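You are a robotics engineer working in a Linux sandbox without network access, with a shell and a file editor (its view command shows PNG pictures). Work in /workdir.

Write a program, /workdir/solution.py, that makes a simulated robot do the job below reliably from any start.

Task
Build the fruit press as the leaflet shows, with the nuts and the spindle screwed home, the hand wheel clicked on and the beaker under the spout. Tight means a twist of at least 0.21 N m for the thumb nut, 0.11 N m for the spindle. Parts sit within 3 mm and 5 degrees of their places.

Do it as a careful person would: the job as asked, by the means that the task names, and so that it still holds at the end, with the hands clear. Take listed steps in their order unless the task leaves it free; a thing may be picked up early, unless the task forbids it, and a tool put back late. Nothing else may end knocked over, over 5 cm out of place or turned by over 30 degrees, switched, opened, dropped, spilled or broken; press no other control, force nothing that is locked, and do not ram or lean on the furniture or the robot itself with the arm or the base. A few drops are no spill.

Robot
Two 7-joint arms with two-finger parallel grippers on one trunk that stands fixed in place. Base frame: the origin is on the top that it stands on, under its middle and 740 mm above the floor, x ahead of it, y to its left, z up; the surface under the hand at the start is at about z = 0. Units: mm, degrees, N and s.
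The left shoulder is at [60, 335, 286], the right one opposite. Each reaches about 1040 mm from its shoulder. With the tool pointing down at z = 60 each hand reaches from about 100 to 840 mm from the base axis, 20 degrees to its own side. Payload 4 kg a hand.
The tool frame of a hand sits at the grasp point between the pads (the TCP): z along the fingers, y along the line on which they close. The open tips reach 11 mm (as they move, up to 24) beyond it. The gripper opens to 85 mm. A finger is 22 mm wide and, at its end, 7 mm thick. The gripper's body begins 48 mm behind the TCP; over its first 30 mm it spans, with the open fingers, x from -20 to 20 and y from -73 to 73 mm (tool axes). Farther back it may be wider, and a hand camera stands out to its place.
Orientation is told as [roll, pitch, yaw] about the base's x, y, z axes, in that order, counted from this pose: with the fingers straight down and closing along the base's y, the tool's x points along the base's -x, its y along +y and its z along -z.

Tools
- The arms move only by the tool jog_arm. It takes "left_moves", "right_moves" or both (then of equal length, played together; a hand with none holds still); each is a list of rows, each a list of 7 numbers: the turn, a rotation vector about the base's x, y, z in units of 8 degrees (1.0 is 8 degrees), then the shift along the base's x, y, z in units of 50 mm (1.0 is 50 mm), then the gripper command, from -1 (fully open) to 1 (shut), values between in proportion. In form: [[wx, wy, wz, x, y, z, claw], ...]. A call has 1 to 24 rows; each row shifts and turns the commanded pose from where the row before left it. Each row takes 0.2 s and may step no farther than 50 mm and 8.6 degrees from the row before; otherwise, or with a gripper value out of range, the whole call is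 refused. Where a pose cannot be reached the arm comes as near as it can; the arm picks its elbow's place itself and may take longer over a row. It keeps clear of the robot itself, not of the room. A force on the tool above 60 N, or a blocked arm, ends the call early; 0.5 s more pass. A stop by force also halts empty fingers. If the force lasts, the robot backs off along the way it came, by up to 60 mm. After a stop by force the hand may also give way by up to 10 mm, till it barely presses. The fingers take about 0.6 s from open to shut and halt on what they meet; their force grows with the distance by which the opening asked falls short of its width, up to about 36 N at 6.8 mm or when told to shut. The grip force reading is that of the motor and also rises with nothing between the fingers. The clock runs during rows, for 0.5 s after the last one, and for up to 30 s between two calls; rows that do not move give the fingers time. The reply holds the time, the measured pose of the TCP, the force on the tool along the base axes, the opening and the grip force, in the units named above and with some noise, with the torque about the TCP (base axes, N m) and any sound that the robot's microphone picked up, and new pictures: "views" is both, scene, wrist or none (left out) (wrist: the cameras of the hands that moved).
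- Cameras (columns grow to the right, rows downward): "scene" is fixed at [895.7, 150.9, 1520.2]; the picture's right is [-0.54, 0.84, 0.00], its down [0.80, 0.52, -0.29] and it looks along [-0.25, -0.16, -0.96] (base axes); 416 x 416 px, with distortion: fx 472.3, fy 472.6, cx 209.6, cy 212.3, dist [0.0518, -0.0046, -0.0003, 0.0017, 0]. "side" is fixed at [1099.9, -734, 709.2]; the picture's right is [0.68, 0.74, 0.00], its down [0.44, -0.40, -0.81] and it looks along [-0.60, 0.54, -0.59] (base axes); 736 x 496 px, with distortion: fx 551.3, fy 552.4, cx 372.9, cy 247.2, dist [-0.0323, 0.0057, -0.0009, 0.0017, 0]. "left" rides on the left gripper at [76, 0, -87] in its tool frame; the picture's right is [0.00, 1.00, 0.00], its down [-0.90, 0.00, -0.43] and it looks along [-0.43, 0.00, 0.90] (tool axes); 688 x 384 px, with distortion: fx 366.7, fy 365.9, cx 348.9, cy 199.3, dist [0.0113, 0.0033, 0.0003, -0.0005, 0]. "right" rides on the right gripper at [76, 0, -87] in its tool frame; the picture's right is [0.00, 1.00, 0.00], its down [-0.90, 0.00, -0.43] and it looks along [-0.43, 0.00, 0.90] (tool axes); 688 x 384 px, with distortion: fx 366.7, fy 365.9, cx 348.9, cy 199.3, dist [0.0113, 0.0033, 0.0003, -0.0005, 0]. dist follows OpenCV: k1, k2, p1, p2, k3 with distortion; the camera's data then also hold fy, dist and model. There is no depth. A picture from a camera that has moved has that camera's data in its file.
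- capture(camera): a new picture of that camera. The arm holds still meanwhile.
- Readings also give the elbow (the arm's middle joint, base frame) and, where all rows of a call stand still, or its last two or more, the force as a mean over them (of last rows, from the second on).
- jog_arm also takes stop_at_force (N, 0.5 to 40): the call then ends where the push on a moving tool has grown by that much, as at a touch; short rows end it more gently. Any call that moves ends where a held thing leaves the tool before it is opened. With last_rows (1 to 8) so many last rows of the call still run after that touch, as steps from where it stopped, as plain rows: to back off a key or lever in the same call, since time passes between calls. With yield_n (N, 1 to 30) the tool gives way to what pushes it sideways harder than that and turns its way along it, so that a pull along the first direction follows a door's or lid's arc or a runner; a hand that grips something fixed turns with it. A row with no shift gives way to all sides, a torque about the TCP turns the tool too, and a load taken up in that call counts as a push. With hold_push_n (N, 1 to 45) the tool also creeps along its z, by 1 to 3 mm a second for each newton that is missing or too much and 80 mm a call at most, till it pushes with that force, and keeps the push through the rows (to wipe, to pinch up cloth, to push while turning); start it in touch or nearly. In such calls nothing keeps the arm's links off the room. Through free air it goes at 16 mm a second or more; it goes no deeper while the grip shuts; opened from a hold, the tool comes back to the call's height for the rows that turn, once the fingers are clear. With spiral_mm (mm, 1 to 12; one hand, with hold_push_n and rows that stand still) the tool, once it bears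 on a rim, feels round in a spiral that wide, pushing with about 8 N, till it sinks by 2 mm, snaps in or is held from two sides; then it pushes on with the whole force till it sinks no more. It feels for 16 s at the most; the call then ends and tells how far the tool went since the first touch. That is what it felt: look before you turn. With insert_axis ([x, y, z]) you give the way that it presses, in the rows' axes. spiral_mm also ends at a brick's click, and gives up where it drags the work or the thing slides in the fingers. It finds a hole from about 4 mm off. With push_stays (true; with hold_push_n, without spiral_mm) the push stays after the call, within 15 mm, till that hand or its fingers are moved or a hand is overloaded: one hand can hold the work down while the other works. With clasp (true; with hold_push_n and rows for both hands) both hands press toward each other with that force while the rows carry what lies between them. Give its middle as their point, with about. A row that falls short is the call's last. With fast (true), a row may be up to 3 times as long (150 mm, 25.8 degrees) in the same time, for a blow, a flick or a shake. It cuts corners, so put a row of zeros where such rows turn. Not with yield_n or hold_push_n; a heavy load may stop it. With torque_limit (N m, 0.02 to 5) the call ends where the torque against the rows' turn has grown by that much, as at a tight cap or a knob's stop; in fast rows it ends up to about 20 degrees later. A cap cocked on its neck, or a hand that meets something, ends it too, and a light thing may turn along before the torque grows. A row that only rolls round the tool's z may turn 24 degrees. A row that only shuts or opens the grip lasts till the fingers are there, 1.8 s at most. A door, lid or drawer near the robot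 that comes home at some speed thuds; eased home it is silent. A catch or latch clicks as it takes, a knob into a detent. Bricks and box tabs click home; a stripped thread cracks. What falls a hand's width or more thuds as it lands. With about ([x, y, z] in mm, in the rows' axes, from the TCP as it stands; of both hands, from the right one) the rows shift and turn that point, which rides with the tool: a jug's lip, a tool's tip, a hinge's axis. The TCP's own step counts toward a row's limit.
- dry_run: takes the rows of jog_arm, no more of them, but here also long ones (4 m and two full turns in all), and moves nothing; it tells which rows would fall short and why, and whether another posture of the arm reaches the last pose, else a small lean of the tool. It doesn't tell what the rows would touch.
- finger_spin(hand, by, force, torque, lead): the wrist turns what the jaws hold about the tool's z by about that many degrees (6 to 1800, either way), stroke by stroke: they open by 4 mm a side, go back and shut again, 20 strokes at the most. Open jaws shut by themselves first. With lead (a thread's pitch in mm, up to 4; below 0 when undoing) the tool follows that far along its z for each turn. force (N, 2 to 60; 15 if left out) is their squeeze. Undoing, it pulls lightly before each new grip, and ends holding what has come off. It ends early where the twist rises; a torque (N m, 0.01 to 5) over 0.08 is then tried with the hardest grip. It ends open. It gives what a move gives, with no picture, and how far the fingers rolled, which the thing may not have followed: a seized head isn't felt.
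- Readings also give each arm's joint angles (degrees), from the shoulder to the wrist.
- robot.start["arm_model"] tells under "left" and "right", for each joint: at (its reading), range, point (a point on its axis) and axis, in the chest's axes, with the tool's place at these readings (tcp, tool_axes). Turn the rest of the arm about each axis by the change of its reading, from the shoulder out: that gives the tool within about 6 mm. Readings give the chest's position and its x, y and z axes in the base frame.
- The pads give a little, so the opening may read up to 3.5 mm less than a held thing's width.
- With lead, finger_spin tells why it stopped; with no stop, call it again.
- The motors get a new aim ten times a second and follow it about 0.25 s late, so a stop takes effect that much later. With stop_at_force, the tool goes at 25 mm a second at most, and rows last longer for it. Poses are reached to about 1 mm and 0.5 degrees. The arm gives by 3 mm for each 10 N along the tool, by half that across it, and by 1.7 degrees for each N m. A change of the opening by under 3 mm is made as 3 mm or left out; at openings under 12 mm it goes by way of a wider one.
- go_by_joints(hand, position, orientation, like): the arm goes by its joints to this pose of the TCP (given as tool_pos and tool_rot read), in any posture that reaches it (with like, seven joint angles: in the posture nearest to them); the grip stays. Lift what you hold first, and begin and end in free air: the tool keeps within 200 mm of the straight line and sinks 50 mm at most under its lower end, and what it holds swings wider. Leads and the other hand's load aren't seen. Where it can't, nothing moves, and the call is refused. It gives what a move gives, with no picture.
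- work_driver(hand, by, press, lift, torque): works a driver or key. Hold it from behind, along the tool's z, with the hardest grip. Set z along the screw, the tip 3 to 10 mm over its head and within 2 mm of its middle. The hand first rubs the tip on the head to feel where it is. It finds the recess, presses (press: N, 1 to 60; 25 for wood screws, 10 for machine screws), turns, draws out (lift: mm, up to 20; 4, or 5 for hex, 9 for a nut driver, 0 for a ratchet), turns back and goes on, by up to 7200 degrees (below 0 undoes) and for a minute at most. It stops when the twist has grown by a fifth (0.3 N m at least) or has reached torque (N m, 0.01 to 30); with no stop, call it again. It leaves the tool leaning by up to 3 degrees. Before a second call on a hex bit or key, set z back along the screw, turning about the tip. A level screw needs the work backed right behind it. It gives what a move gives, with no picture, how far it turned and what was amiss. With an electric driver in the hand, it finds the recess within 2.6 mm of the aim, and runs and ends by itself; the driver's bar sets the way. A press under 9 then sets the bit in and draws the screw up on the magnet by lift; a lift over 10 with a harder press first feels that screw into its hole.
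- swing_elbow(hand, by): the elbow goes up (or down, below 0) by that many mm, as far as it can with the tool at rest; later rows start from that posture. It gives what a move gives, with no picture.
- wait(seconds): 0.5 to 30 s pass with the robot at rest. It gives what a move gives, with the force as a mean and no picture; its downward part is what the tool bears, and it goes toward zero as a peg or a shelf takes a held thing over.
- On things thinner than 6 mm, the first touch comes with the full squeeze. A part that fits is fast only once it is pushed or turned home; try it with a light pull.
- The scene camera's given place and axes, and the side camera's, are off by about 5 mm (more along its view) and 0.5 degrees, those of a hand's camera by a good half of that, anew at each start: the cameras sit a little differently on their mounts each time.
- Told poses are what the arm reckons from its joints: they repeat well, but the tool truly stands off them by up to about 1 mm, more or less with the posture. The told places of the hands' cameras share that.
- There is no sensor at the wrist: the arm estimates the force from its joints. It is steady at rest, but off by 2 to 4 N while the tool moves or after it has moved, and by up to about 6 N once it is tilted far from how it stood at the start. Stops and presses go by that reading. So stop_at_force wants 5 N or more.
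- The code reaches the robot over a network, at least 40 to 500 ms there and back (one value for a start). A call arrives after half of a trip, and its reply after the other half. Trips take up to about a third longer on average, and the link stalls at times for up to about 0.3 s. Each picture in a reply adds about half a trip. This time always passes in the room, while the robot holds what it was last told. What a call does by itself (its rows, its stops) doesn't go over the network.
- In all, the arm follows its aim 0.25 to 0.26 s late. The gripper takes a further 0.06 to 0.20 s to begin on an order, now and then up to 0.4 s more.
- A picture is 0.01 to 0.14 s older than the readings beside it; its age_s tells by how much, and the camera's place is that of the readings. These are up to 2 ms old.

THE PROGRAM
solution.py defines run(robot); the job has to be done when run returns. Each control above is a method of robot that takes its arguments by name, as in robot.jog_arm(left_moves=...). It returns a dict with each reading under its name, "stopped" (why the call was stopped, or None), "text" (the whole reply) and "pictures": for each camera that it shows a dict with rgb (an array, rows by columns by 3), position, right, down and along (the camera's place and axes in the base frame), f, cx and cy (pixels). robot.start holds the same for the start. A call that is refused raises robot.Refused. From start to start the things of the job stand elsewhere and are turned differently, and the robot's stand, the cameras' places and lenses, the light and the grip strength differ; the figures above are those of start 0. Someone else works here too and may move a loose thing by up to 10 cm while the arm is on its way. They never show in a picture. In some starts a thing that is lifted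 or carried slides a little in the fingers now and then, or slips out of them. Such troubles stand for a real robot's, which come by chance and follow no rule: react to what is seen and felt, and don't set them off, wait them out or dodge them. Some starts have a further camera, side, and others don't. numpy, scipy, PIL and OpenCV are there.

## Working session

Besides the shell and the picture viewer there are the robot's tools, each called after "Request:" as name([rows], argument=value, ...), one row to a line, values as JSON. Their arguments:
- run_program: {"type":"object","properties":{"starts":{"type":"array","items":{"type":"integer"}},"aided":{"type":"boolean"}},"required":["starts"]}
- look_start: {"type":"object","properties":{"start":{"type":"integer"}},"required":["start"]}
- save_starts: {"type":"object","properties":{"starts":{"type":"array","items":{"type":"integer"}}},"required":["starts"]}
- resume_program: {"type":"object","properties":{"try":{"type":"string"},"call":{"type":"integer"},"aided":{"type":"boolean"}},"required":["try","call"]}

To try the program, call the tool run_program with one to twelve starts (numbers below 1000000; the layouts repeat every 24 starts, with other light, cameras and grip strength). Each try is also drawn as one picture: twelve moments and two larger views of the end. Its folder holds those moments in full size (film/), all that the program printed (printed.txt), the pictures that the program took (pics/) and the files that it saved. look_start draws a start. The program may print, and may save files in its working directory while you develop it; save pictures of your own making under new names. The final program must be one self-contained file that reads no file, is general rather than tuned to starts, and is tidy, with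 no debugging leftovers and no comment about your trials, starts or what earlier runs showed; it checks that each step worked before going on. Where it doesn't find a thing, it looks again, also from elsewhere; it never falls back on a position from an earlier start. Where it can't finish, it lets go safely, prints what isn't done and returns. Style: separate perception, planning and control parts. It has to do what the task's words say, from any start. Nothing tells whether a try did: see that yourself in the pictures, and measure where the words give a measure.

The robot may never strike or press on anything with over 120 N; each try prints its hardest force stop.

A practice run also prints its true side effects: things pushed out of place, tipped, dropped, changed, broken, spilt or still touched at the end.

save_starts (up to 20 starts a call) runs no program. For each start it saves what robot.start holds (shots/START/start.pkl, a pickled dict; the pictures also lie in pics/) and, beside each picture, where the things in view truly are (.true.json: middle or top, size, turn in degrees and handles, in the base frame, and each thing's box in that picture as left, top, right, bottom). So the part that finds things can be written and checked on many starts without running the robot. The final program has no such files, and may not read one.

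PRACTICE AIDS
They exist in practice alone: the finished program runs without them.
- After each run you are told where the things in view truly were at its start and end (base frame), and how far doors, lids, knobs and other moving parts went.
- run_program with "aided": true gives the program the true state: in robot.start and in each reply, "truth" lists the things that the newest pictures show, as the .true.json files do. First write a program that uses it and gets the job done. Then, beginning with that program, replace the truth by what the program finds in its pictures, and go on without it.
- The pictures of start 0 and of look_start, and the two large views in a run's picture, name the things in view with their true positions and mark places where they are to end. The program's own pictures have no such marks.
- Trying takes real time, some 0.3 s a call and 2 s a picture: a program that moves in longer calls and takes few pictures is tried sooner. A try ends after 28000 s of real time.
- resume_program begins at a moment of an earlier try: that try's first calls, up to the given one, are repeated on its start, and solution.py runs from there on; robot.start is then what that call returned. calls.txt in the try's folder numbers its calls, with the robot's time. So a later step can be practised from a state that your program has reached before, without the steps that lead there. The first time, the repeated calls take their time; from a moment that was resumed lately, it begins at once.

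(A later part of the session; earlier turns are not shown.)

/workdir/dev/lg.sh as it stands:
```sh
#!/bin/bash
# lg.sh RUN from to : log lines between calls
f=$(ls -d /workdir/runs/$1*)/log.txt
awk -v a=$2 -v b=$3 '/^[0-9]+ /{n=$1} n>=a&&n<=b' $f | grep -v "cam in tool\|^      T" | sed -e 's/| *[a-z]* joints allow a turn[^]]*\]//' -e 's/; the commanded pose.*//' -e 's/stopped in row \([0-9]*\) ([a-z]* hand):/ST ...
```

```bash
cd /workdir/dev; ls /workdir/runs/007_start3 /workdir/runs/007_start3/film; ./lg.sh 007_start3 0 75 190
```

```text
/workdir/runs/007_start3:
calls.txt
dump.pkl
film
film.png
log.txt
pics
printed.txt
solution.py

/workdir/runs/007_start3/film:
00_0s.png
01_67s.png
02_93s.png
03_136s.png
04_197s.png
05_273s.png
06_346s.png
07_479s.png
08_702s.png
09_1043s.png
10_1212s.png
11_1351s.png
1 t1 l jog4  p[378.0,486.3,400.5] r[0.0,0.1,-0.1] F[-0.2,-0.8,1.1] w85.2 j7=-151 
2 t6 l jog20  p[387.6,459.9,400.3] r[0.0,0.2,-148.9] F[2.3,-1.2,0.9] w85.2 j7=-8 
3 t8 l jog5  p[390.8,455.1,400.1] r[0.0,-0.3,-179.8] F[1.6,-2.4,0.5] w85.2 j7=22 
4 t9 r jog4  p[509.8,-484.0,400.1] r[-0.1,-0.1,0.0] F[1.1,0.8,-1.5] w85.2 j7=-145 
5 t14 r jog20  p[411.3,-459.7,399.9] r[0.0,0.3,148.8] F[0.9,1.0,-0.8] w85.2 j7=-7 
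6 t15 r jog5  p[389.7,-454.2,400.0] r[0.1,-0.1,179.8] F[0.9,0.2,-1.0] w85.2 j7=23 
7 capture {camera: scene}
   fit#0 v7 basex1 sup 0.79 ext 270 d[ 1.1 -3.3 -0.4] [ 0.   0.  -0.8] -> [568.8 251.   -0.4] 1.3
   fit#1 v7 basex1 sup 0.74 ext 265 d[ 0.9  2.1 -0.4] [0.  0.  0.6] -> [569.  251.1  -0.4] -178.7
   fit#2 v7 basex1 sup 0.58 ext 278 d[ 1.2 -0.4  0.1] [0.  0.  1.7] -> [569.2 251.2   0.1] -89.2
## base 0.8169888705796209 [568.8 251. ] 1.3480845482568125
8 t29 r jog12  p[619.1,-117.4,441.1] r[-12.0,22.4,179.1] F[0.7,-0.5,-0.1] w85.2 j7=-14 
9 t30 r jog1 {views: wrist} p[619.2,-117.4,440.9] r[-12.1,22.4,179.1] F[0.7,-0.4,-0.3] w85.2 j7=-14 
10 t33 r jog12  p[389.7,-455.0,400.2] r[-0.2,0.2,-179.9] F[2.0,0.7,-0.4] w85.2 j7=24 
11 t35 l jog7  p[592.8,470.0,445.5] r[-8.3,24.3,179.3] F[-0.8,-0.9,-0.5] w85.2 j7=15 
12 t36 l jog1 {views: wrist} p[592.4,470.2,445.6] r[-8.3,24.4,179.3] F[-0.7,-1.0,-0.4] w85.2 j7=15 
   fit#3 v9 basex1 sup 0.71 ext 513 d[ 0.2 -3.2  4.3] [ 0.   0.  -1.3] -> [561.7 242.4   4.3] 0.8
   fit#4 v9 basex1 sup 0.70 ext 475 d[-0.6  4.   4.4] [0.  0.  2.1] -> [561.7 242.4   4.4] -179.2
   fit#5 v9 basex1 sup 0.45 ext 532 d[ 2.1 -1.6  5.6] [ 0.   0.  -2.5] -> [561.9 241.3   5.6] -89.3
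   fit#6 v12 basex1 sup 0.88 ext 522 d[-0.2 -2.1 -1.8] [ 0.   0.  -0.9] -> [556.2 240.8  -1.8] 1.3
   fit#7 v12 basex1 sup 0.86 ext 486 d[-0.1  0.9 -1.7] [0.  0.  0.5] -> [556.3 240.8  -1.7] -178.8
   fit#8 v12 basex1 sup 0.63 ext 553 d[-0.  -1.8 -1.4] [0.  0.  0.2] -> [556.3 240.9  -1.4] -88.7
   fit#9 v9 rackx1 sup 0.62 ext 447 d[ 0.2 -0.6  5.5] [ 0.  0. -1.] -> [707.7 -24.2   5.5] -5.3
   fit#10 v9 rackx1 sup 0.34 ext 518 d[ 0.2 -0.7  3.3] [ 0.   0.  -0.9] -> [707.3 -22.9   3.3] 174.8
   fit#11 v9 rackx1 sup 0.35 ext 455 d[ 0.1 -5.3  6.7] [ 0.  0. -1.] -> [704.7 -56.4   6.7] -5.3
   fit#12 v9 rackx1 sup 0.24 ext 520 d[ 1.  -2.2 -3.3] [ 0.   0.  -0.4] -> [704.1 -48.8  -3.3] 175.3
   fit#13 v9 rackx1 sup 0.26 ext 512 d[-2.  -3.9 -4.8] [ 0.   0.  -0.4] -> [709.8  10.1  -4.8] 174.5
   fit#14 v9 rackx1 sup 0.35 ext 473 d[3.1 0.2 5.7] [ 0.   0.  -0.4] -> [710.7   6.3   5.7] -5.4
## rack 0.71 [708. -24.] -5
   fit#15 v9 beamx1 sup 0.54 ext 129 d[ 0.  -2.5  0.4] [0.  0.  0.1] -> [752.7 481.5   0.4] 176.5
   fit#16 v9 beamx1 sup 0.83 ext 94 d[-1.3 -3.4  0.6] [0.  0.  0.1] -> [756.5 544.7   0.6] 176.5
   fit#17 v9 beamx1 sup 0.47 ext 125 d[ 0.2  0.2 -0.5] [ 0.   0.  -0.3] -> [749.8 438.8  -0.5] 176.1
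   fit#18 v12 beamx1 sup 0.88 ext 113 d[-1.7 -2.1 -2.6] [0.  0.  0.8] -> [746.9 540.9  -2.6] 177.2
   fit#19 v12 beamx1 sup 0.54 ext 116 d[-1.6  0.1 -0.6] [0.  0.  0.7] -> [744.1 493.7  -0.6] 177.1
   fit#20 v12 beamx1 sup 0.58 ext 112 d[-0.4 -0.  -0.9] [0.  0.  0.8] -> [747.9 568.9  -0.9] 177.2
## beam 0.89 [747. 541.] 177
   fit#21 v9 black hoopx1 sup 0.56 ext 141 d[ 1.3 -1.1  0.1] [0.  0.  1.9] -> [498.8 452.5   0.1] 178.9
   fit#22 v9 black hoopx1 sup 0.33 ext 214 d[0.  2.6 1.3] [0.  0.  0.5] -> [482.2  39.    1.3] 8.2
   fit#23 v9 black hoopx1 sup 0.47 ext 143 d[-2.2 15.7  4.8] [ 0.  0. -2.] -> [499.7 446.3   4.8] 9.6
   fit#24 v12 black hoopx1 sup 0.60 ext 145 d[-3.8 -0.7 -2.4] [ 0.   0.  -0.3] -> [491.2 445.7  -2.4] -0.3
## black hoop 0.64 [491. 446.] 0
   fit#25 v9 brass hoopx1 sup 0.76 ext 203 d[-1.5  2.6  2.8] [0.  0.  2.1] -> [483.9  41.3   2.8] -179.8
## brass hoop 0.85 [484.  41.] -180
   fit#26 v9 plungerx1 sup 0.68 ext 108 d[-0.8  1.7  0.6] [0. 0. 0.] -> [ 429.2 -109.4    0.6] 0.0
   fit#27 v12 plungerx1 sup 0.31 ext 85 d[ 2.8 -3.4 -0.5] [0. 0. 0.] -> [530.3 598.   -0.5] 0.0
## plunger 0.72 [ 429. -109.] 0
   fit#28 v9 blockx1 sup 0.09 ext 84 d[-2.6 -1.2 -0.6] [ 0.   0.  -0.4] -> [743.2 329.1  -0.6] 27.9
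   fit#29 v9 blockx1 sup 0.13 ext 81 d[-1.2 -1.9 -0.8] [0. 0. 2.] -> [637.6 429.1  -0.8] 37.4
   fit#30 v9 blockx1 sup 0.13 ext 85 d[0.6 2.6 0.7] [ 0.   0.  -4.5] -> [730.6 329.    0.7] -4.5
   fit#31 v12 blockx1 sup 0.77 ext 107 d[ 1.4 -1.3  0.5] [0.  0.  1.8] -> [531.7 597.3   0.5] 72.7
## block 0.7 [532. 597.] 73
   fit#32 v9 beakerx1 sup 0.69 ext 63 d[-1.1  1.5  0.6] [0. 0. 0.] -> [743.9 360.4   0.6] 0.0
   fit#33 v12 beakerx1 sup 0.68 ext 63 d[-0.2  1.  -0.7] [0. 0. 0.] -> [734.8 354.9  -0.7] 0.0
## beaker 0.78 [735. 355.] 0
   fit#34 v9 wheelx1 sup 0.41 ext 33 d[3.2 1.8 1. ] [0.  0.  1.3] -> [665.9 584.9   1. ] 46.7
   fit#35 v9 wheelx1 sup 0.30 ext 34 d[ 3.8 12.6  4.3] [0. 0. 0.] -> [662.2 579.5   4.3] 18.2
   fit#36 v9 wheelx1 sup 0.60 ext 21 d[6.8 1.2 2. ] [0.  0.  0.6] -> [665.4 602.7   2. ] 55.1
   fit#37 v12 wheelx1 sup 0.68 ext 50 d[ 0.5  0.4 -1.1] [0. 0. 1.] -> [657.6 597.   -1.1] 37.3
## wheel 0.69 [658. 597.] 37
   fit#38 v9 nutx1 sup 0.72 ext 23 d[ 0.7  0.  -0.4] [0. 0. 0.] -> [680.7 436.4  -0.4] 0.0
   fit#39 v9 nutx1 sup 0.72 ext 24 d[ 0.6 -1.3 -0.6] [0. 0. 0.] -> [635.6 487.7  -0.6] 0.0
   fit#40 v12 nutx1 sup 0.72 ext 18 d[ 1.5 -0.5 -0.5] [0. 0. 0.] -> [629.  483.4  -0.5] 0.0
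   fit#41 v12 nutx1 sup 0.63 ext 24 d[ 1.8 -0.4 -0.4] [0. 0. 0.] -> [674.3 431.   -0.4] 0.0
## nut 0.85 [629. 483.] 0
   fit#42 v9 nutx1 sup 0.72 ext 23 d[ 0.7  0.  -0.4] [0. 0. 0.] -> [680.7 436.4  -0.4] 0.0
   fit#43 v12 nutx1 sup 0.63 ext 24 d[ 1.8 -0.4 -0.4] [0. 0. 0.] -> [674.3 431.   -0.4] 0.0
## nut 0.8 [674. 431.] 0
==== step 0 stave at call 12
13 t67 l jog1  p[592.4,470.2,445.5] r[-8.3,24.3,179.3] F[-0.6,-0.8,-0.5] w85.2 j7=15 
14 t69 l jog8  p[525.2,245.7,472.4] r[-0.5,25.6,169.3] F[0.5,-0.8,-0.2] w85.2 j7=0 
15 t70 l jog1 {views: wrist} p[525.3,246.5,472.5] r[-0.4,25.6,169.4] F[0.5,-0.8,-0.2] w85.2 j7=0 
16 t73 l jog11  p[610.7,278.0,299.7] r[0.1,0.0,-145.6] F[0.4,-0.7,1.3] w85.2 j7=-37 
17 t74 l jog1 {views: wrist} p[610.2,277.7,300.0] r[0.1,0.1,-145.7] F[0.4,-0.4,1.2] w85.2 j7=-37 
18 t78 l jog14  p[519.0,295.7,300.0] r[0.2,-0.3,-55.9] F[2.3,-0.8,-1.5] w85.2 j7=-119 
19 t79 l jog1 {views: wrist} p[519.3,295.8,300.0] r[0.2,-0.2,-56.0] F[2.4,-0.8,-1.6] w85.2 j7=-118 
20 t84 l jog20  p[510.0,244.4,300.2] r[-0.3,0.0,153.3] F[1.4,0.2,-0.3] w85.2 j7=14 
21 t87 l jog16  p[502.2,203.9,300.1] r[0.1,0.0,34.3] F[1.2,-0.7,1.0] w85.2 j7=119 
22 t88 l jog1 {views: wrist} p[502.0,203.8,300.1] r[0.1,0.0,34.4] F[1.3,-1.0,1.0] w85.2 j7=119 
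23 t92 l jog14  p[593.2,185.7,300.0] r[0.4,0.0,124.4] F[0.5,-0.8,1.0] w85.2 j7=38 
24 t93 l jog1 {views: wrist} p[593.1,185.8,300.2] r[0.4,0.0,124.3] F[0.6,-0.8,1.1] w85.2 j7=38 
   fit#44 v15 basex1 sup 0.88 ext 568 d[-0.2  0.6 -0.4] [-0.   0.2 -0.1] -> [555.5 241.4  -2. ] 1.2
   fit#45 v17 basex1 sup 0.81 ext 925 d[-0.2 -0.2 -0.7] [-0.   0.3 -0.2] -> [555.3 240.6  -2.3] 1.1
   fit#46 v19 basex1 sup 0.85 ext 868 d[0.8 0.3 0.5] [-0. -0. -0.] -> [557.1 241.1  -1.2] 1.2
   fit#47 v22 basex1 sup 0.88 ext 881 d[1.4 1.  0.2] [-0.1 -0.1 -0.1] -> [557.7 241.7  -1.6] 1.2
   fit#48 v24 basex1 sup 0.85 ext 864 d[ 0.   1.5 -0.2] [ 0.2  0.1 -0. ] -> [555.9 242.6  -1.9] 1.2
   fit#49 v15 basex1 sup 0.88 ext 568 d[ 0.2 -0.1  0.1] [-0.   0.1  0. ] -> [556.7 241.3  -1.6] 1.1
   fit#50 v17 basex1 sup 0.81 ext 925 d[-0.1 -0.3 -0.5] [ 0.   0.2 -0.1] -> [556.2 241.2  -2.2] 1.0
   fit#51 v19 basex1 sup 0.85 ext 867 d[-0.2  0.3  0.6] [0.1 0.  0. ] -> [556.5 241.9  -1.2] 1.1
   fit#52 v22 basex1 sup 0.88 ext 881 d[ 0.2 -0.1  0.2] [-0.1  0.  -0. ] -> [556.9 241.1  -1.5] 1.1
   fit#53 v24 basex1 sup 0.85 ext 863 d[-0.   0.2 -0.1] [0.1 0.1 0.1] -> [556.5 241.8  -1.8] 1.2
   MOUNT [0.1,-0.24,-0.45] [0.09,-0.02,0.07] [556.77,241.43]
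## PLAN stave left 3.93 32 3.0
25 t102 l jog13  p[718.4,-103.5,173.1] r[-0.3,30.0,174.7] F[0.1,-0.8,0.7] w59.2 j7=-37 
26 t103 l jog1 {views: wrist} p[718.3,-103.3,173.2] r[-0.3,30.1,174.6] F[-0.9,-1.3,1.2] w59.2 j7=-37 
   fit#54 v26 rackx9 sup 0.74 ext 809 d[-3.4  0.2 -0.7] [0.  0.  0.2] -> [704.3 -23.7  -0.7] -5.1
   fit#55 v26 stavex1 sup 0.63 ext 105 d[-0.1  0.3 -0. ] [-0.   0.2  0.2] -> [ 725.1 -103.6    5.2] -4.9
27 t105 l jog4  p[714.6,-103.0,137.0] r[-0.3,30.0,175.1] F[2.0,-0.3,1.3] w39.1 j7=-39 
28 t106 l jog1  p[716.0,-102.8,137.2] r[0.3,29.9,175.4] F[1.1,-1.1,0.0] w39.1 j7=-39 
29 t107 l jog1  p[714.8,-102.5,136.6] r[0.2,29.9,175.4] F[1.4,-1.4,1.1] w39.1 j7=-39 
30 t108 l jog1  p[715.2,-102.6,137.0] r[0.1,29.4,174.8] F[1.4,-1.2,1.0] w39.1 j7=-38 
31 t110 l jog8 {stop_at_force: 9} p[715.1,-103.4,108.1] r[-0.3,30.0,175.1] F[1.7,-1.3,1.5] w39.1 j7=-40 
32 t111 l jog1  p[714.8,-101.5,108.1] r[0.2,29.8,175.4] F[0.5,-2.0,1.5] w39.1 j7=-40 
33 t112 l jog1  p[715.3,-103.2,108.3] r[0.2,29.8,175.4] F[0.8,-0.8,0.2] w39.1 j7=-40 
34 t113 l jog1  p[715.2,-102.8,107.9] r[0.1,29.8,174.9] F[0.2,-1.2,0.4] w39.1 j7=-39 
35 t114 l jog1  p[715.6,-102.2,108.5] r[-0.1,29.9,174.8] F[0.7,-1.8,1.0] w31.6 j7=-40 
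## grip stave 31.6
36 t115 l jog4  p[715.1,-102.4,140.4] r[-0.1,29.9,174.8] F[1.5,-2.2,0.0] w31.6 j7=-38 
37 t118 l jog8  p[715.2,-101.9,365.7] r[2.9,35.1,175.9] F[-0.1,-2.0,0.5] w31.6 j7=-33 
38 t122 l jog18  p[556.8,199.7,366.3] r[0.0,30.4,90.8] F[1.1,-3.1,1.6] w31.6 j7=88 
39 t124 l jog4  p[557.6,200.7,291.1] r[0.0,30.0,90.7] F[3.0,-2.8,1.9] w31.6 j7=93 
40 t125 l jog1 {views: wrist} p[557.8,200.7,291.7] r[-0.1,29.9,90.7] F[3.0,-2.8,2.0] w31.6 j7=92 
   fit#56 v40 stavex1 sup 0.81 ext 100 d[1.  0.2 0.9] [-0.  -0.2 -0.1] -> [557.8 190.2 188.1] -88.9
   fit#57 v40 basex1 sup 0.84 ext 384 d[-0.  -0.5  0. ] [ 0.   0.  -0.1] -> [556.8 241.   -1.7] 1.0
41 t126 l jog1  p[556.9,200.9,286.6] r[0.0,30.0,90.7] F[2.4,-1.9,2.3] w31.6 j7=93 
42 t128 l jog7  p[557.6,200.8,195.3] r[-0.4,30.2,90.4] F[1.5,-2.1,1.1] w31.6 j7=100 
43 t129 l jog1  p[557.2,201.8,195.7] r[-0.2,30.6,90.6] F[2.5,-1.9,1.2] w31.6 j7=100 
44 t130 l jog1  p[558.1,201.2,195.8] r[-0.2,30.6,90.5] F[1.9,-2.7,1.8] w31.6 j7=100 
45 t131 l jog1  p[556.5,201.3,196.0] r[-0.5,30.2,90.4] F[2.2,-1.9,1.4] w31.6 j7=100 
46 t132 l jog10 {stop_at_force: 7} p[556.9,200.9,189.4] r[-0.4,30.1,90.4] F[1.1,-2.6,3.5] w31.6 j7=100 STOP6 force
## placed stave True 9.6
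47 t134 l jog1  p[556.9,200.9,189.6] r[-0.4,30.1,90.4] F[1.3,-2.8,3.9] w39.1 j7=100 
48 t135 l jog3  p[557.9,201.2,220.1] r[-0.5,30.1,90.4] F[1.8,-1.4,0.1] w39.1 j7=98 
49 t136 l jog4  p[557.6,201.4,244.7] r[-0.5,30.1,90.4] F[2.3,-1.3,1.9] w39.7 j7=96 
50 t137 l jog1 {views: wrist} p[557.0,201.1,244.4] r[-0.4,30.1,90.5] F[2.3,-1.3,1.8] w39.1 j7=96 
   fit#58 v50 stavex1 sup 0.75 ext 90 d[-0.1  0.1 -1.6] [-0.3 -0.  -0.1] -> [557.5 190.   74.7] -89.1
==== step 1 stave at call 50
## PLAN stave left 3.31 32 2.333333333333333
51 t139 l jog4  p[557.4,201.2,294.5] r[-0.5,30.1,90.4] F[1.1,-1.4,0.6] w59.5 j7=93 
52 t143 l jog17  p[722.4,-51.3,294.4] r[2.0,23.5,175.1] F[0.6,-1.3,1.5] w59.5 j7=-26 
53 t145 l jog5  p[721.7,-51.2,173.3] r[0.2,20.0,175.2] F[1.9,-0.7,1.2] w59.2 j7=-27 
54 t146 l jog1 {views: wrist} p[721.6,-51.2,173.8] r[0.2,20.0,175.2] F[1.8,-0.6,1.1] w59.5 j7=-27 
   fit#59 v54 rackx8 sup 0.66 ext 922 d[ 0.1 -0.2 -0.9] [ 0.  0. -0.] -> [704.4 -23.9  -1.7] -5.1
   fit#60 v54 stavex1 sup 0.64 ext 112 d[-0.1 -0.  -0.1] [-0.   0.2  0. ] -> [729.7 -52.3   4.2] -5.0
55 t148 l jog4  p[722.2,-51.2,136.3] r[0.2,20.0,175.2] F[0.8,-1.2,1.1] w39.1 j7=-28 
56 t149 l jog1  p[722.1,-50.9,137.3] r[0.0,19.5,175.2] F[0.6,-0.4,0.8] w39.1 j7=-27 
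57 t150 l jog1  p[721.6,-52.1,137.1] r[-0.5,19.7,174.5] F[1.5,-1.0,0.0] w39.7 j7=-27 
58 t151 l jog1  p[722.6,-52.4,137.2] r[0.2,20.0,174.8] F[0.3,-1.0,-0.1] w39.7 j7=-27 
59 t153 l jog8 {stop_at_force: 9} p[721.5,-51.0,107.8] r[-0.1,19.4,175.2] F[0.4,-0.1,2.2] w39.1 j7=-28 
60 t154 l jog1  p[722.0,-51.7,108.5] r[0.2,20.0,174.8] F[0.6,-1.9,1.3] w39.1 j7=-28 
61 t154 l jog1  p[722.3,-51.3,108.4] r[0.2,20.0,175.3] F[1.1,-1.9,1.8] w39.7 j7=-28 
62 t156 l jog1  p[721.5,-52.2,107.3] r[0.0,19.4,174.8] F[0.7,0.6,2.0] w39.7 j7=-28 
63 t156 l jog1  p[721.6,-52.0,107.7] r[0.0,19.5,174.8] F[0.3,0.7,2.1] w31.6 j7=-28 
## grip stave 31.6
64 t158 l jog4  p[721.7,-51.2,140.5] r[0.0,19.5,174.8] F[1.0,-0.7,-1.0] w31.6 j7=-27 
65 t160 l jog6  p[722.4,-51.7,316.2] r[2.2,24.8,175.4] F[1.8,-1.7,0.1] w31.6 j7=-26 
66 t165 l jog19  p[555.3,283.1,316.4] r[0.0,20.1,-89.5] F[2.6,-0.7,0.5] w31.6 j7=-94 
67 t166 l jog4  p[555.8,284.1,290.8] r[0.2,19.4,-88.9] F[1.8,-0.8,-0.3] w31.6 j7=-95 
68 t167 l jog1 {views: wrist} p[555.9,283.5,291.6] r[0.2,19.4,-88.9] F[1.8,-0.7,-0.3] w31.6 j7=-95 
   fit#61 v68 stavex1 sup 0.75 ext 118 d[-0.8 -0.1  2.8] [ 0.  -0.3  0.2] -> [556.  291.1 185.2] 91.1
   fit#62 v68 basex2 sup 0.84 ext 621 d[0.  0.8 0.1] [0.  0.  0.1] -> [556.8 241.7  -1.7] 1.1
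69 t168 l jog1  p[555.6,283.8,288.9] r[0.0,20.1,-89.0] F[2.2,-1.6,-1.7] w31.6 j7=-96 
70 t171 l jog7  p[556.6,283.8,198.7] r[0.0,20.1,-89.0] F[2.2,-1.0,1.5] w31.6 j7=-97 
71 t171 l jog1  p[555.7,284.1,199.1] r[0.0,20.1,-89.0] F[2.8,-1.3,1.4] w31.6 j7=-97 
72 t172 l jog1  p[555.7,284.3,198.0] r[0.5,19.8,-88.8] F[2.6,-0.1,0.8] w31.6 j7=-98 
73 t173 l jog1  p[556.6,283.7,198.8] r[0.0,20.1,-89.0] F[2.9,-0.6,-0.8] w31.6 j7=-97 
74 t176 l jog10 {stop_at_force: 7} p[555.5,283.7,181.4] r[0.0,20.1,-89.0] F[2.7,-0.3,0.1] w31.6 j7=-98 
## placed stave False -1.2
75 t177 l jog1  p[555.5,283.7,181.3] r[0.0,20.1,-88.5] F[2.2,0.2,0.1] w39.1 j7=-98 
```

View /workdir/start0/pics/000_side.png

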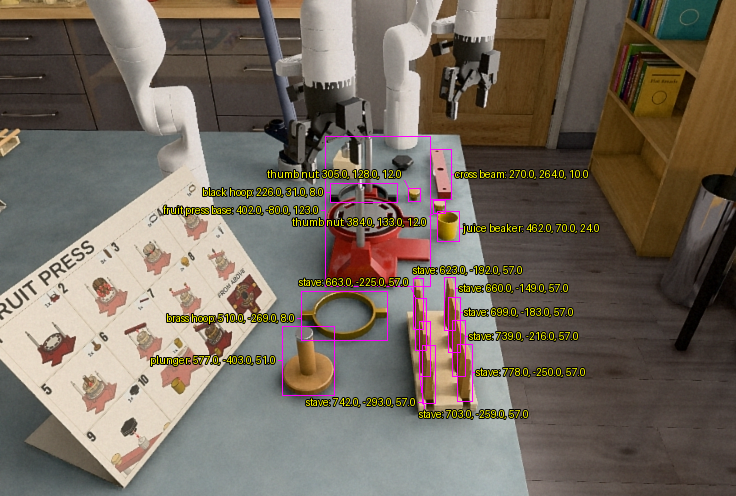

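```bash
cd /workdir/dev; grep -n "==== step" /workdir/runs/007_start3/log.txt; ./lg.sh 007_start3 222 345 170 | grep -v "jog1  p"
```

```text
81:==== step 0 stave at call 12
187:==== step 1 stave at call 50
257:==== step 2 stave at call 78
315:==== step 3 stave at call 100
381:==== step 4 stave at call 126
453:==== step 5 stave at call 155
517:==== step 6 stave at call 180
585:==== step 7 stave at call 207
716:==== step 8 black hoop at call 259
778:==== step 9 brass hoop at call 283
839:==== step 10 plunger at call 307
897:==== step 11 beam at call 329
962:==== step 12 nut at call 355
1030:==== step 13 nut at call 381
1094:==== step 14 spindle at call 405
1174:==== step 15 wheel at call 436
1237:==== step 16 beaker at call 461
222 t403 l jog1 {views: wrist} p[678.1,57.6,140.1] r[-0.1,9.8,174.9] F[4.0,-0.4,0.6] w31.6 j7=-22 
   fit#91 v222 stavex1 sup 0.66 ext 137 d[-0.4  0.1  0.7] [ 0.1 -0.2 -0.1] -> [683.1  57.5  35.8] -5.0
   fit#92 v222 rackx1 sup 0.80 ext 717 d[-0.1  0.1  0. ] [0.  0.  0.1] -> [704.1 -23.7  -0.9] -5.1
228 t410 l jog10 {stop_at_force: 7} p[677.9,57.5,108.8] r[0.5,10.1,175.0] F[-0.6,-1.2,4.6] w31.6 j7=-22 
## placed stave False -0.3
230 t413 l jog3  p[678.2,57.4,137.5] r[0.5,10.1,175.0] F[2.0,0.9,0.5] w39.1 j7=-22 
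231 t414 l jog4  p[678.0,57.4,174.2] r[0.5,10.1,175.0] F[3.4,0.4,-0.6] w39.7 j7=-22 
232 t415 l jog1 {views: wrist} p[678.2,57.7,173.5] r[0.5,10.1,175.0] F[3.3,0.4,-0.7] w39.1 j7=-22 
   fit#93 v232 stavex1 sup 0.72 ext 107 d[ 0.9 -0.3 -1.6] [ 0.3  0.3 -0.3] -> [683.3  56.7   3.3] -5.2
## PLAN stave left 0.93 10 0.4
233 t419 l jog15  p[680.4,57.3,175.1] r[-0.3,-5.9,-95.1] F[2.7,-1.4,1.4] w39.7 j7=-101 
234 t420 l jog1 {views: wrist} p[680.2,57.2,174.9] r[-0.3,-5.9,-95.2] F[2.7,-1.3,1.5] w39.1 j7=-101 
   fit#94 v234 rackx2 sup 0.72 ext 458 d[ 0.4 -0.3  0.7] [ 0.   0.  -0.1] -> [704.5 -24.   -0.2] -5.1
   fit#95 v234 stavex1 sup 0.72 ext 124 d[ 0.1 -0.6  0. ] [-0.1 -0.2  0.3] -> [684.   55.6   4. ] -5.0
235 t422 l jog4  p[681.6,56.8,137.9] r[-0.5,-5.9,-94.7] F[2.5,0.4,2.2] w20.5 j7=-101 
239 t426 l jog7 {stop_at_force: 9} p[681.9,57.1,110.8] r[-0.2,-6.1,-94.8] F[2.6,-1.6,1.8] w20.5 j7=-100 
## grip stave 9.9
244 t432 l jog4  p[681.6,57.3,142.1] r[-0.1,-6.0,-95.3] F[2.0,-0.4,0.9] w9.9 j7=-100 
245 t434 l jog8  p[681.5,57.8,368.8] r[11.4,-9.7,-96.2] F[1.7,0.3,0.4] w9.9 j7=-104 
246 t439 l jog20  p[526.7,203.2,368.6] r[-0.2,-5.9,138.3] F[3.7,0.4,0.0] w9.9 j7=23 
248 t441 l jog4  p[524.1,205.6,293.8] r[-0.1,-6.1,135.7] F[1.4,0.7,2.1] w9.9 j7=24 
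249 t442 l jog1 {views: wrist} p[524.1,205.7,293.8] r[-0.1,-6.1,135.7] F[1.4,1.1,1.7] w9.9 j7=24 
   fit#96 v249 stavex1 sup 0.65 ext 108 d[ 4.7  0.4 -1.8] [ 0.  -2.7 -0.2] -> [521.5 203.8 189.2] -133.8
   fit#97 v249 basex8 sup 0.60 ext 1068 d[-0.2  0.1 -0.6] [ 0.   0.  -0.1] -> [556.4 241.6  -2.8] 1.1
251 t446 l jog7  p[520.2,210.8,194.7] r[-0.2,-3.3,135.7] F[2.0,-0.5,0.9] w9.9 j7=24 
255 t452 l jog10 {stop_at_force: 7} p[519.9,210.0,181.3] r[-0.1,-3.2,135.7] F[2.4,-1.1,5.1] w9.9 j7=24 
## placed stave False 1.6
257 t454 l jog3  p[519.2,210.5,208.4] r[0.0,-3.5,135.6] F[2.0,0.8,-0.9] w19.5 j7=24 
258 t456 l jog4  p[519.7,210.5,246.6] r[0.0,-3.5,135.7] F[3.6,0.3,0.1] w19.5 j7=25 
259 t457 l jog1 {views: wrist} p[519.5,210.3,246.2] r[0.0,-3.6,135.7] F[3.7,0.2,0.3] w19.5 j7=25 
   fit#98 v259 stavex1 sup 0.78 ext 88 d[ 0.1  1.1 -0.8] [-1.1 -0.   0.1] -> [521.  204.6  74.4] -133.8
==== step 8 black hoop at call 259
## PLAN black hoop left 0.89 12 0.4
260 t459 l jog9  p[412.6,446.4,157.4] r[0.1,6.2,179.5] F[1.8,-1.4,0.3] w45.6 j7=26 
261 t460 l jog1 {views: wrist} p[413.0,446.4,157.9] r[0.0,6.2,179.4] F[2.0,-1.1,-0.1] w45.6 j7=25 
   fit#99 v261 black hoopx1 sup 0.54 ext 213 d[ 3.4  0.9 -0.9] [ 0.   0.  -0.2] -> [494.6 446.6  -0.9] -0.6
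262 t462 l jog5  p[416.8,447.1,51.2] r[0.1,6.1,179.4] F[2.4,0.2,2.1] w25.7 j7=29 
263 t464 l jog6 {stop_at_force: 9} p[417.6,447.3,27.2] r[-0.2,5.8,179.4] F[2.8,-0.6,1.7] w25.7 j7=29 
## grip black hoop 12.1
268 t469 l jog4  p[416.3,447.5,58.0] r[0.1,5.7,179.4] F[1.5,-0.8,-0.5] w12.1 j7=28 
269 t472 l jog8  p[416.0,446.8,311.4] r[0.1,5.7,179.5] F[3.0,-0.8,-0.5] w12.1 j7=22 
270 t474 l jog7  p[478.8,239.8,311.5] r[-0.3,5.7,-178.8] F[1.1,-0.3,-0.7] w12.1 j7=-17 
271 t475 l jog4  p[478.7,240.3,235.1] r[-0.4,5.7,-178.9] F[0.1,-1.6,-0.4] w12.1 j7=-18 
272 t476 l jog1 {views: wrist} p[478.9,240.3,235.9] r[-0.4,5.7,-178.9] F[0.1,-1.6,-0.3] w12.1 j7=-18 
   fit#100 v272 black hoopx1 sup 0.72 ext 281 d[ 1.4  0.1 -4.3] [ 0.  -4.   0.2] -> [556.9 241.7 206. ] 1.0
   fit#101 v272 basex9 sup 0.48 ext 619 d[ 0.1 -0.3  0.5] [0.  0.  0.1] -> [556.5 241.2  -2.2] 1.1
273 t479 l jog4  p[476.2,240.0,227.0] r[0.0,9.6,-178.8] F[2.0,-1.7,1.5] w12.1 j7=-19 
274 t480 l jog4  p[476.7,238.9,205.3] r[-0.3,9.9,-178.9] F[2.1,-1.4,0.1] w12.1 j7=-21 
278 t486 l jog14 {stop_at_force: 8} p[477.1,239.9,140.6] r[0.0,9.9,-178.9] F[1.9,-0.3,1.1] w12.1 j7=-22 
279 t488 l jog6 {stop_at_force: 7} p[477.0,239.8,136.6] r[-0.2,9.7,-178.5] F[-0.1,1.1,2.0] w12.1 j7=-23 STOP6 force
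## placed black hoop True 4.4
281 t491 l jog10  p[477.1,239.7,237.0] r[-0.2,9.8,-178.5] F[0.3,-0.6,-1.0] w26.4 j7=-20 
282 t493 l jog4  p[476.8,239.7,265.2] r[-0.2,9.8,-178.5] F[0.4,0.4,0.1] w26.4 j7=-19 
283 t494 l jog1 {views: wrist} p[476.8,239.6,265.2] r[-0.2,9.7,-178.5] F[0.3,0.4,-0.1] w26.4 j7=-19 
   fit#102 v283 black hoopx1 sup 0.59 ext 70 d[0.1 0.6 1.3] [-0.2 -0.4  0.5] -> [556.6 241.8 109. ] 1.6
==== step 9 brass hoop at call 283
## PLAN brass hoop left 0.51 12 0.4
284 t496 l jog8  p[409.1,41.2,158.5] r[-0.2,6.2,-179.7] F[0.7,-0.7,0.4] w46.5 j7=-52 
285 t497 l jog1 {views: wrist} p[409.0,41.3,158.7] r[-0.3,5.7,-179.8] F[0.9,-0.1,1.1] w46.5 j7=-52 
   fit#103 v285 brass hoopx1 sup 0.83 ext 225 d[-4.4 -0.9 -1.7] [0.  0.  0.3] -> [479.5  40.4  -1.7] 0.5
286 t499 l jog5  p[404.6,39.6,49.9] r[-0.2,6.0,-179.7] F[1.5,0.4,1.8] w26.4 j7=-57 
288 t502 l jog6 {stop_at_force: 9} p[404.7,40.0,26.7] r[0.2,6.0,-179.4] F[2.9,0.4,1.3] w26.4 j7=-58 
## grip brass hoop 12.1
293 t507 l jog4  p[404.0,39.9,56.0] r[-0.2,6.1,-179.9] F[0.6,0.1,-3.7] w12.1 j7=-57 
294 t509 l jog8  p[403.7,39.4,312.0] r[-0.2,6.1,-179.9] F[2.3,0.2,-1.2] w12.1 j7=-47 
295 t511 l jog7  p[481.7,240.0,311.4] r[-0.3,6.2,-178.7] F[0.8,-1.4,-0.5] w12.1 j7=-16 
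296 t513 l jog4  p[481.2,239.8,235.6] r[-0.1,6.5,-179.2] F[1.8,1.4,-1.3] w12.1 j7=-16 
297 t514 l jog1 {views: wrist} p[480.9,239.7,236.2] r[-0.1,6.5,-179.2] F[1.8,1.3,-1.3] w12.1 j7=-16 
   fit#104 v297 brass hoopx1 sup 0.75 ext 289 d[ 3.   0.  -4.8] [ 0.  -4.   0.1] -> [557.8 240.7 208.9] 0.9
   fit#105 v297 basex10 sup 0.46 ext 680 d[0.  0.1 0.1] [0. 0. 0.] -> [556.5 241.3  -2.2] 1.1
298 t516 l jog4  p[477.6,240.5,226.5] r[-0.2,10.2,-179.2] F[2.6,1.1,-0.3] w12.1 j7=-18 
299 t518 l jog4  p[478.3,239.8,203.2] r[-0.2,10.2,-179.2] F[2.1,1.5,-0.9] w12.1 j7=-18 
303 t524 l jog16 {stop_at_force: 7} p[478.2,239.6,178.6] r[-0.4,10.3,-178.7] F[0.7,-0.1,3.0] w12.1 j7=-20 STOP16 force
## placed brass hoop True 2.6
305 t527 l jog6  p[478.2,240.2,234.1] r[-0.4,10.3,-178.7] F[1.5,0.5,-0.3] w26.4 j7=-18 
306 t528 l jog4  p[478.2,239.8,312.3] r[-0.4,10.3,-178.7] F[2.6,0.7,-0.7] w26.4 j7=-17 
307 t529 l jog1 {views: wrist} p[478.1,240.0,311.6] r[-0.4,10.3,-178.7] F[2.5,0.6,-0.4] w26.4 j7=-17 
   fit#106 v307 brass hoopx1 sup 0.86 ext 206 d[-0.6  0.3 -0.8] [ 0.1 -0.3  0.5] -> [555.9 241.6 153. ] 1.7
==== step 10 plunger at call 307
## PLAN plunger left 0.0 26 0.0
308 t533 l jog11  p[428.8,-109.2,170.8] r[0.0,0.3,134.8] F[1.2,-0.6,0.2] w58.3 j7=-13 
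309 t534 l jog1 {views: wrist} p[429.2,-108.8,171.2] r[0.0,0.3,134.9] F[1.3,-0.7,0.2] w58.3 j7=-13 
   fit#107 v309 plungerx1 sup 0.73 ext 205 d[ 1.1 -0.8  1.5] [ 0.  0. -0.] -> [ 429.4 -110.7    1.5] -45.0
310 t535 l jog4  p[429.4,-110.6,134.7] r[0.1,-0.2,134.9] F[2.1,-0.2,3.0] w38.4 j7=-13 
311 t538 l jog8 {stop_at_force: 9} p[429.1,-110.7,102.5] r[0.1,-0.2,134.9] F[1.8,0.7,1.9] w38.4 j7=-14 
## grip plunger 26.4
314 t541 l jog4  p[429.9,-110.6,135.6] r[0.0,0.4,134.9] F[1.4,0.9,-1.0] w26.4 j7=-14 
315 t544 l jog8  p[429.4,-110.2,378.2] r[0.0,0.3,134.9] F[1.1,-1.1,-1.1] w26.4 j7=-9 
316 t547 l jog11  p[557.4,241.1,378.1] r[-0.2,0.2,166.3] F[1.9,-1.6,0.4] w26.4 j7=2 
317 t548 l jog4  p[555.3,241.3,304.2] r[-0.2,0.5,166.2] F[2.9,0.3,1.0] w26.4 j7=1 
318 t549 l jog1 {views: wrist} p[555.4,241.2,304.4] r[-0.2,0.5,166.2] F[2.6,0.4,1.0] w26.4 j7=1 
   fit#108 v318 plungerx1 sup 0.62 ext 178 d[2.8 0.5 0.5] [-0.1 -2.2  0. ] -> [555.2 241.  203. ] -13.7
   fit#109 v318 basex11 sup 0.70 ext 866 d[-0.   0.2 -0.2] [ 0.  0. -0.] -> [556.5 241.5  -2.4] 1.1
320 t553 l jog4  p[553.5,241.8,283.9] r[-0.2,2.7,165.8] F[1.9,-0.9,1.6] w26.4 j7=2 
324 t560 l jog18 {stop_at_force: 8} p[553.0,244.1,196.4] r[-0.2,2.8,165.9] F[0.2,-1.0,1.3] w26.4 j7=1 
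325 t562 l jog5 {stop_at_force: 7} p[554.4,243.0,193.1] r[0.1,2.7,166.1] F[3.5,-1.5,-0.7] w26.0 j7=0 STOP5 force
## placed plunger True 4.2
327 t564 l jog3  p[553.2,243.5,223.3] r[0.0,2.2,166.1] F[1.8,-2.2,0.9] w38.4 j7=1 
328 t566 l jog4  p[552.8,243.4,258.4] r[0.0,2.2,166.1] F[3.9,-0.1,-0.3] w38.4 j7=1 
329 t566 l jog1 {views: wrist} p[552.9,243.5,258.0] r[0.0,2.2,166.1] F[3.9,0.0,-0.4] w38.4 j7=1 
   fit#110 v329 plungerx1 sup 0.50 ext 140 d[-1.5  0.2  1.1] [ 0.2 -0.3 -0. ] -> [555.4 242.2  88.8] -13.9
==== step 11 beam at call 329
## PLAN beam left 1.78 32 1.0666666666666667
330 t571 l jog15  p[746.6,536.1,258.4] r[-5.7,-17.6,88.2] F[-0.5,-0.8,-0.2] w66.3 j7=100 
331 t572 l jog4  p[746.4,536.2,177.5] r[-0.1,-16.1,87.2] F[1.8,0.3,0.4] w66.3 j7=100 
332 t573 l jog1 {views: wrist} p[746.4,536.3,177.9] r[-0.1,-16.1,87.2] F[2.0,0.4,-0.1] w66.3 j7=100 
   fit#111 v332 beamx1 sup 0.92 ext 178 d[-1.3 -0.1 -1.7] [ 0.   0.  -0.1] -> [748.2 540.9  -1.7] 177.0
333 t575 l jog5  p[748.5,536.4,52.0] r[-0.1,-16.2,87.2] F[2.4,0.7,-1.2] w46.5 j7=94 
337 t579 l jog7 {stop_at_force: 9} p[748.0,536.2,26.5] r[-0.1,-16.1,87.2] F[0.9,0.3,0.1] w46.5 j7=93 
## grip beam 31.9
342 t584 l jog4  p[747.8,537.0,56.7] r[-0.1,-16.1,87.2] F[1.8,0.0,-4.1] w31.9 j7=94 
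343 t587 l jog8  p[748.2,537.0,305.3] r[-10.1,-19.2,88.8] F[-0.5,0.0,-5.3] w31.9 j7=100 
344 t590 l jog10  p[555.7,236.1,306.1] r[-0.2,-16.1,91.0] F[2.2,1.3,-3.4] w31.9 j7=62 
345 t591 l jog1 {views: wrist} p[556.0,236.5,306.0] r[-0.1,-16.1,91.1] F[2.3,1.3,-3.6] w31.9 j7=62 
   fit#112 v345 beamx1 sup 0.89 ext 130 d[-1.   0.1  1.8] [ 0.  -0.6  0.2] -> [555.9 242.3 276.3] -179.2
   fit#113 v345 basex12 sup 0.58 ext 335 d[ 0.2 -0.5 -0.5] [ 0.   0.  -0.3] -> [556.7 241.1  -2.9] 0.9
```

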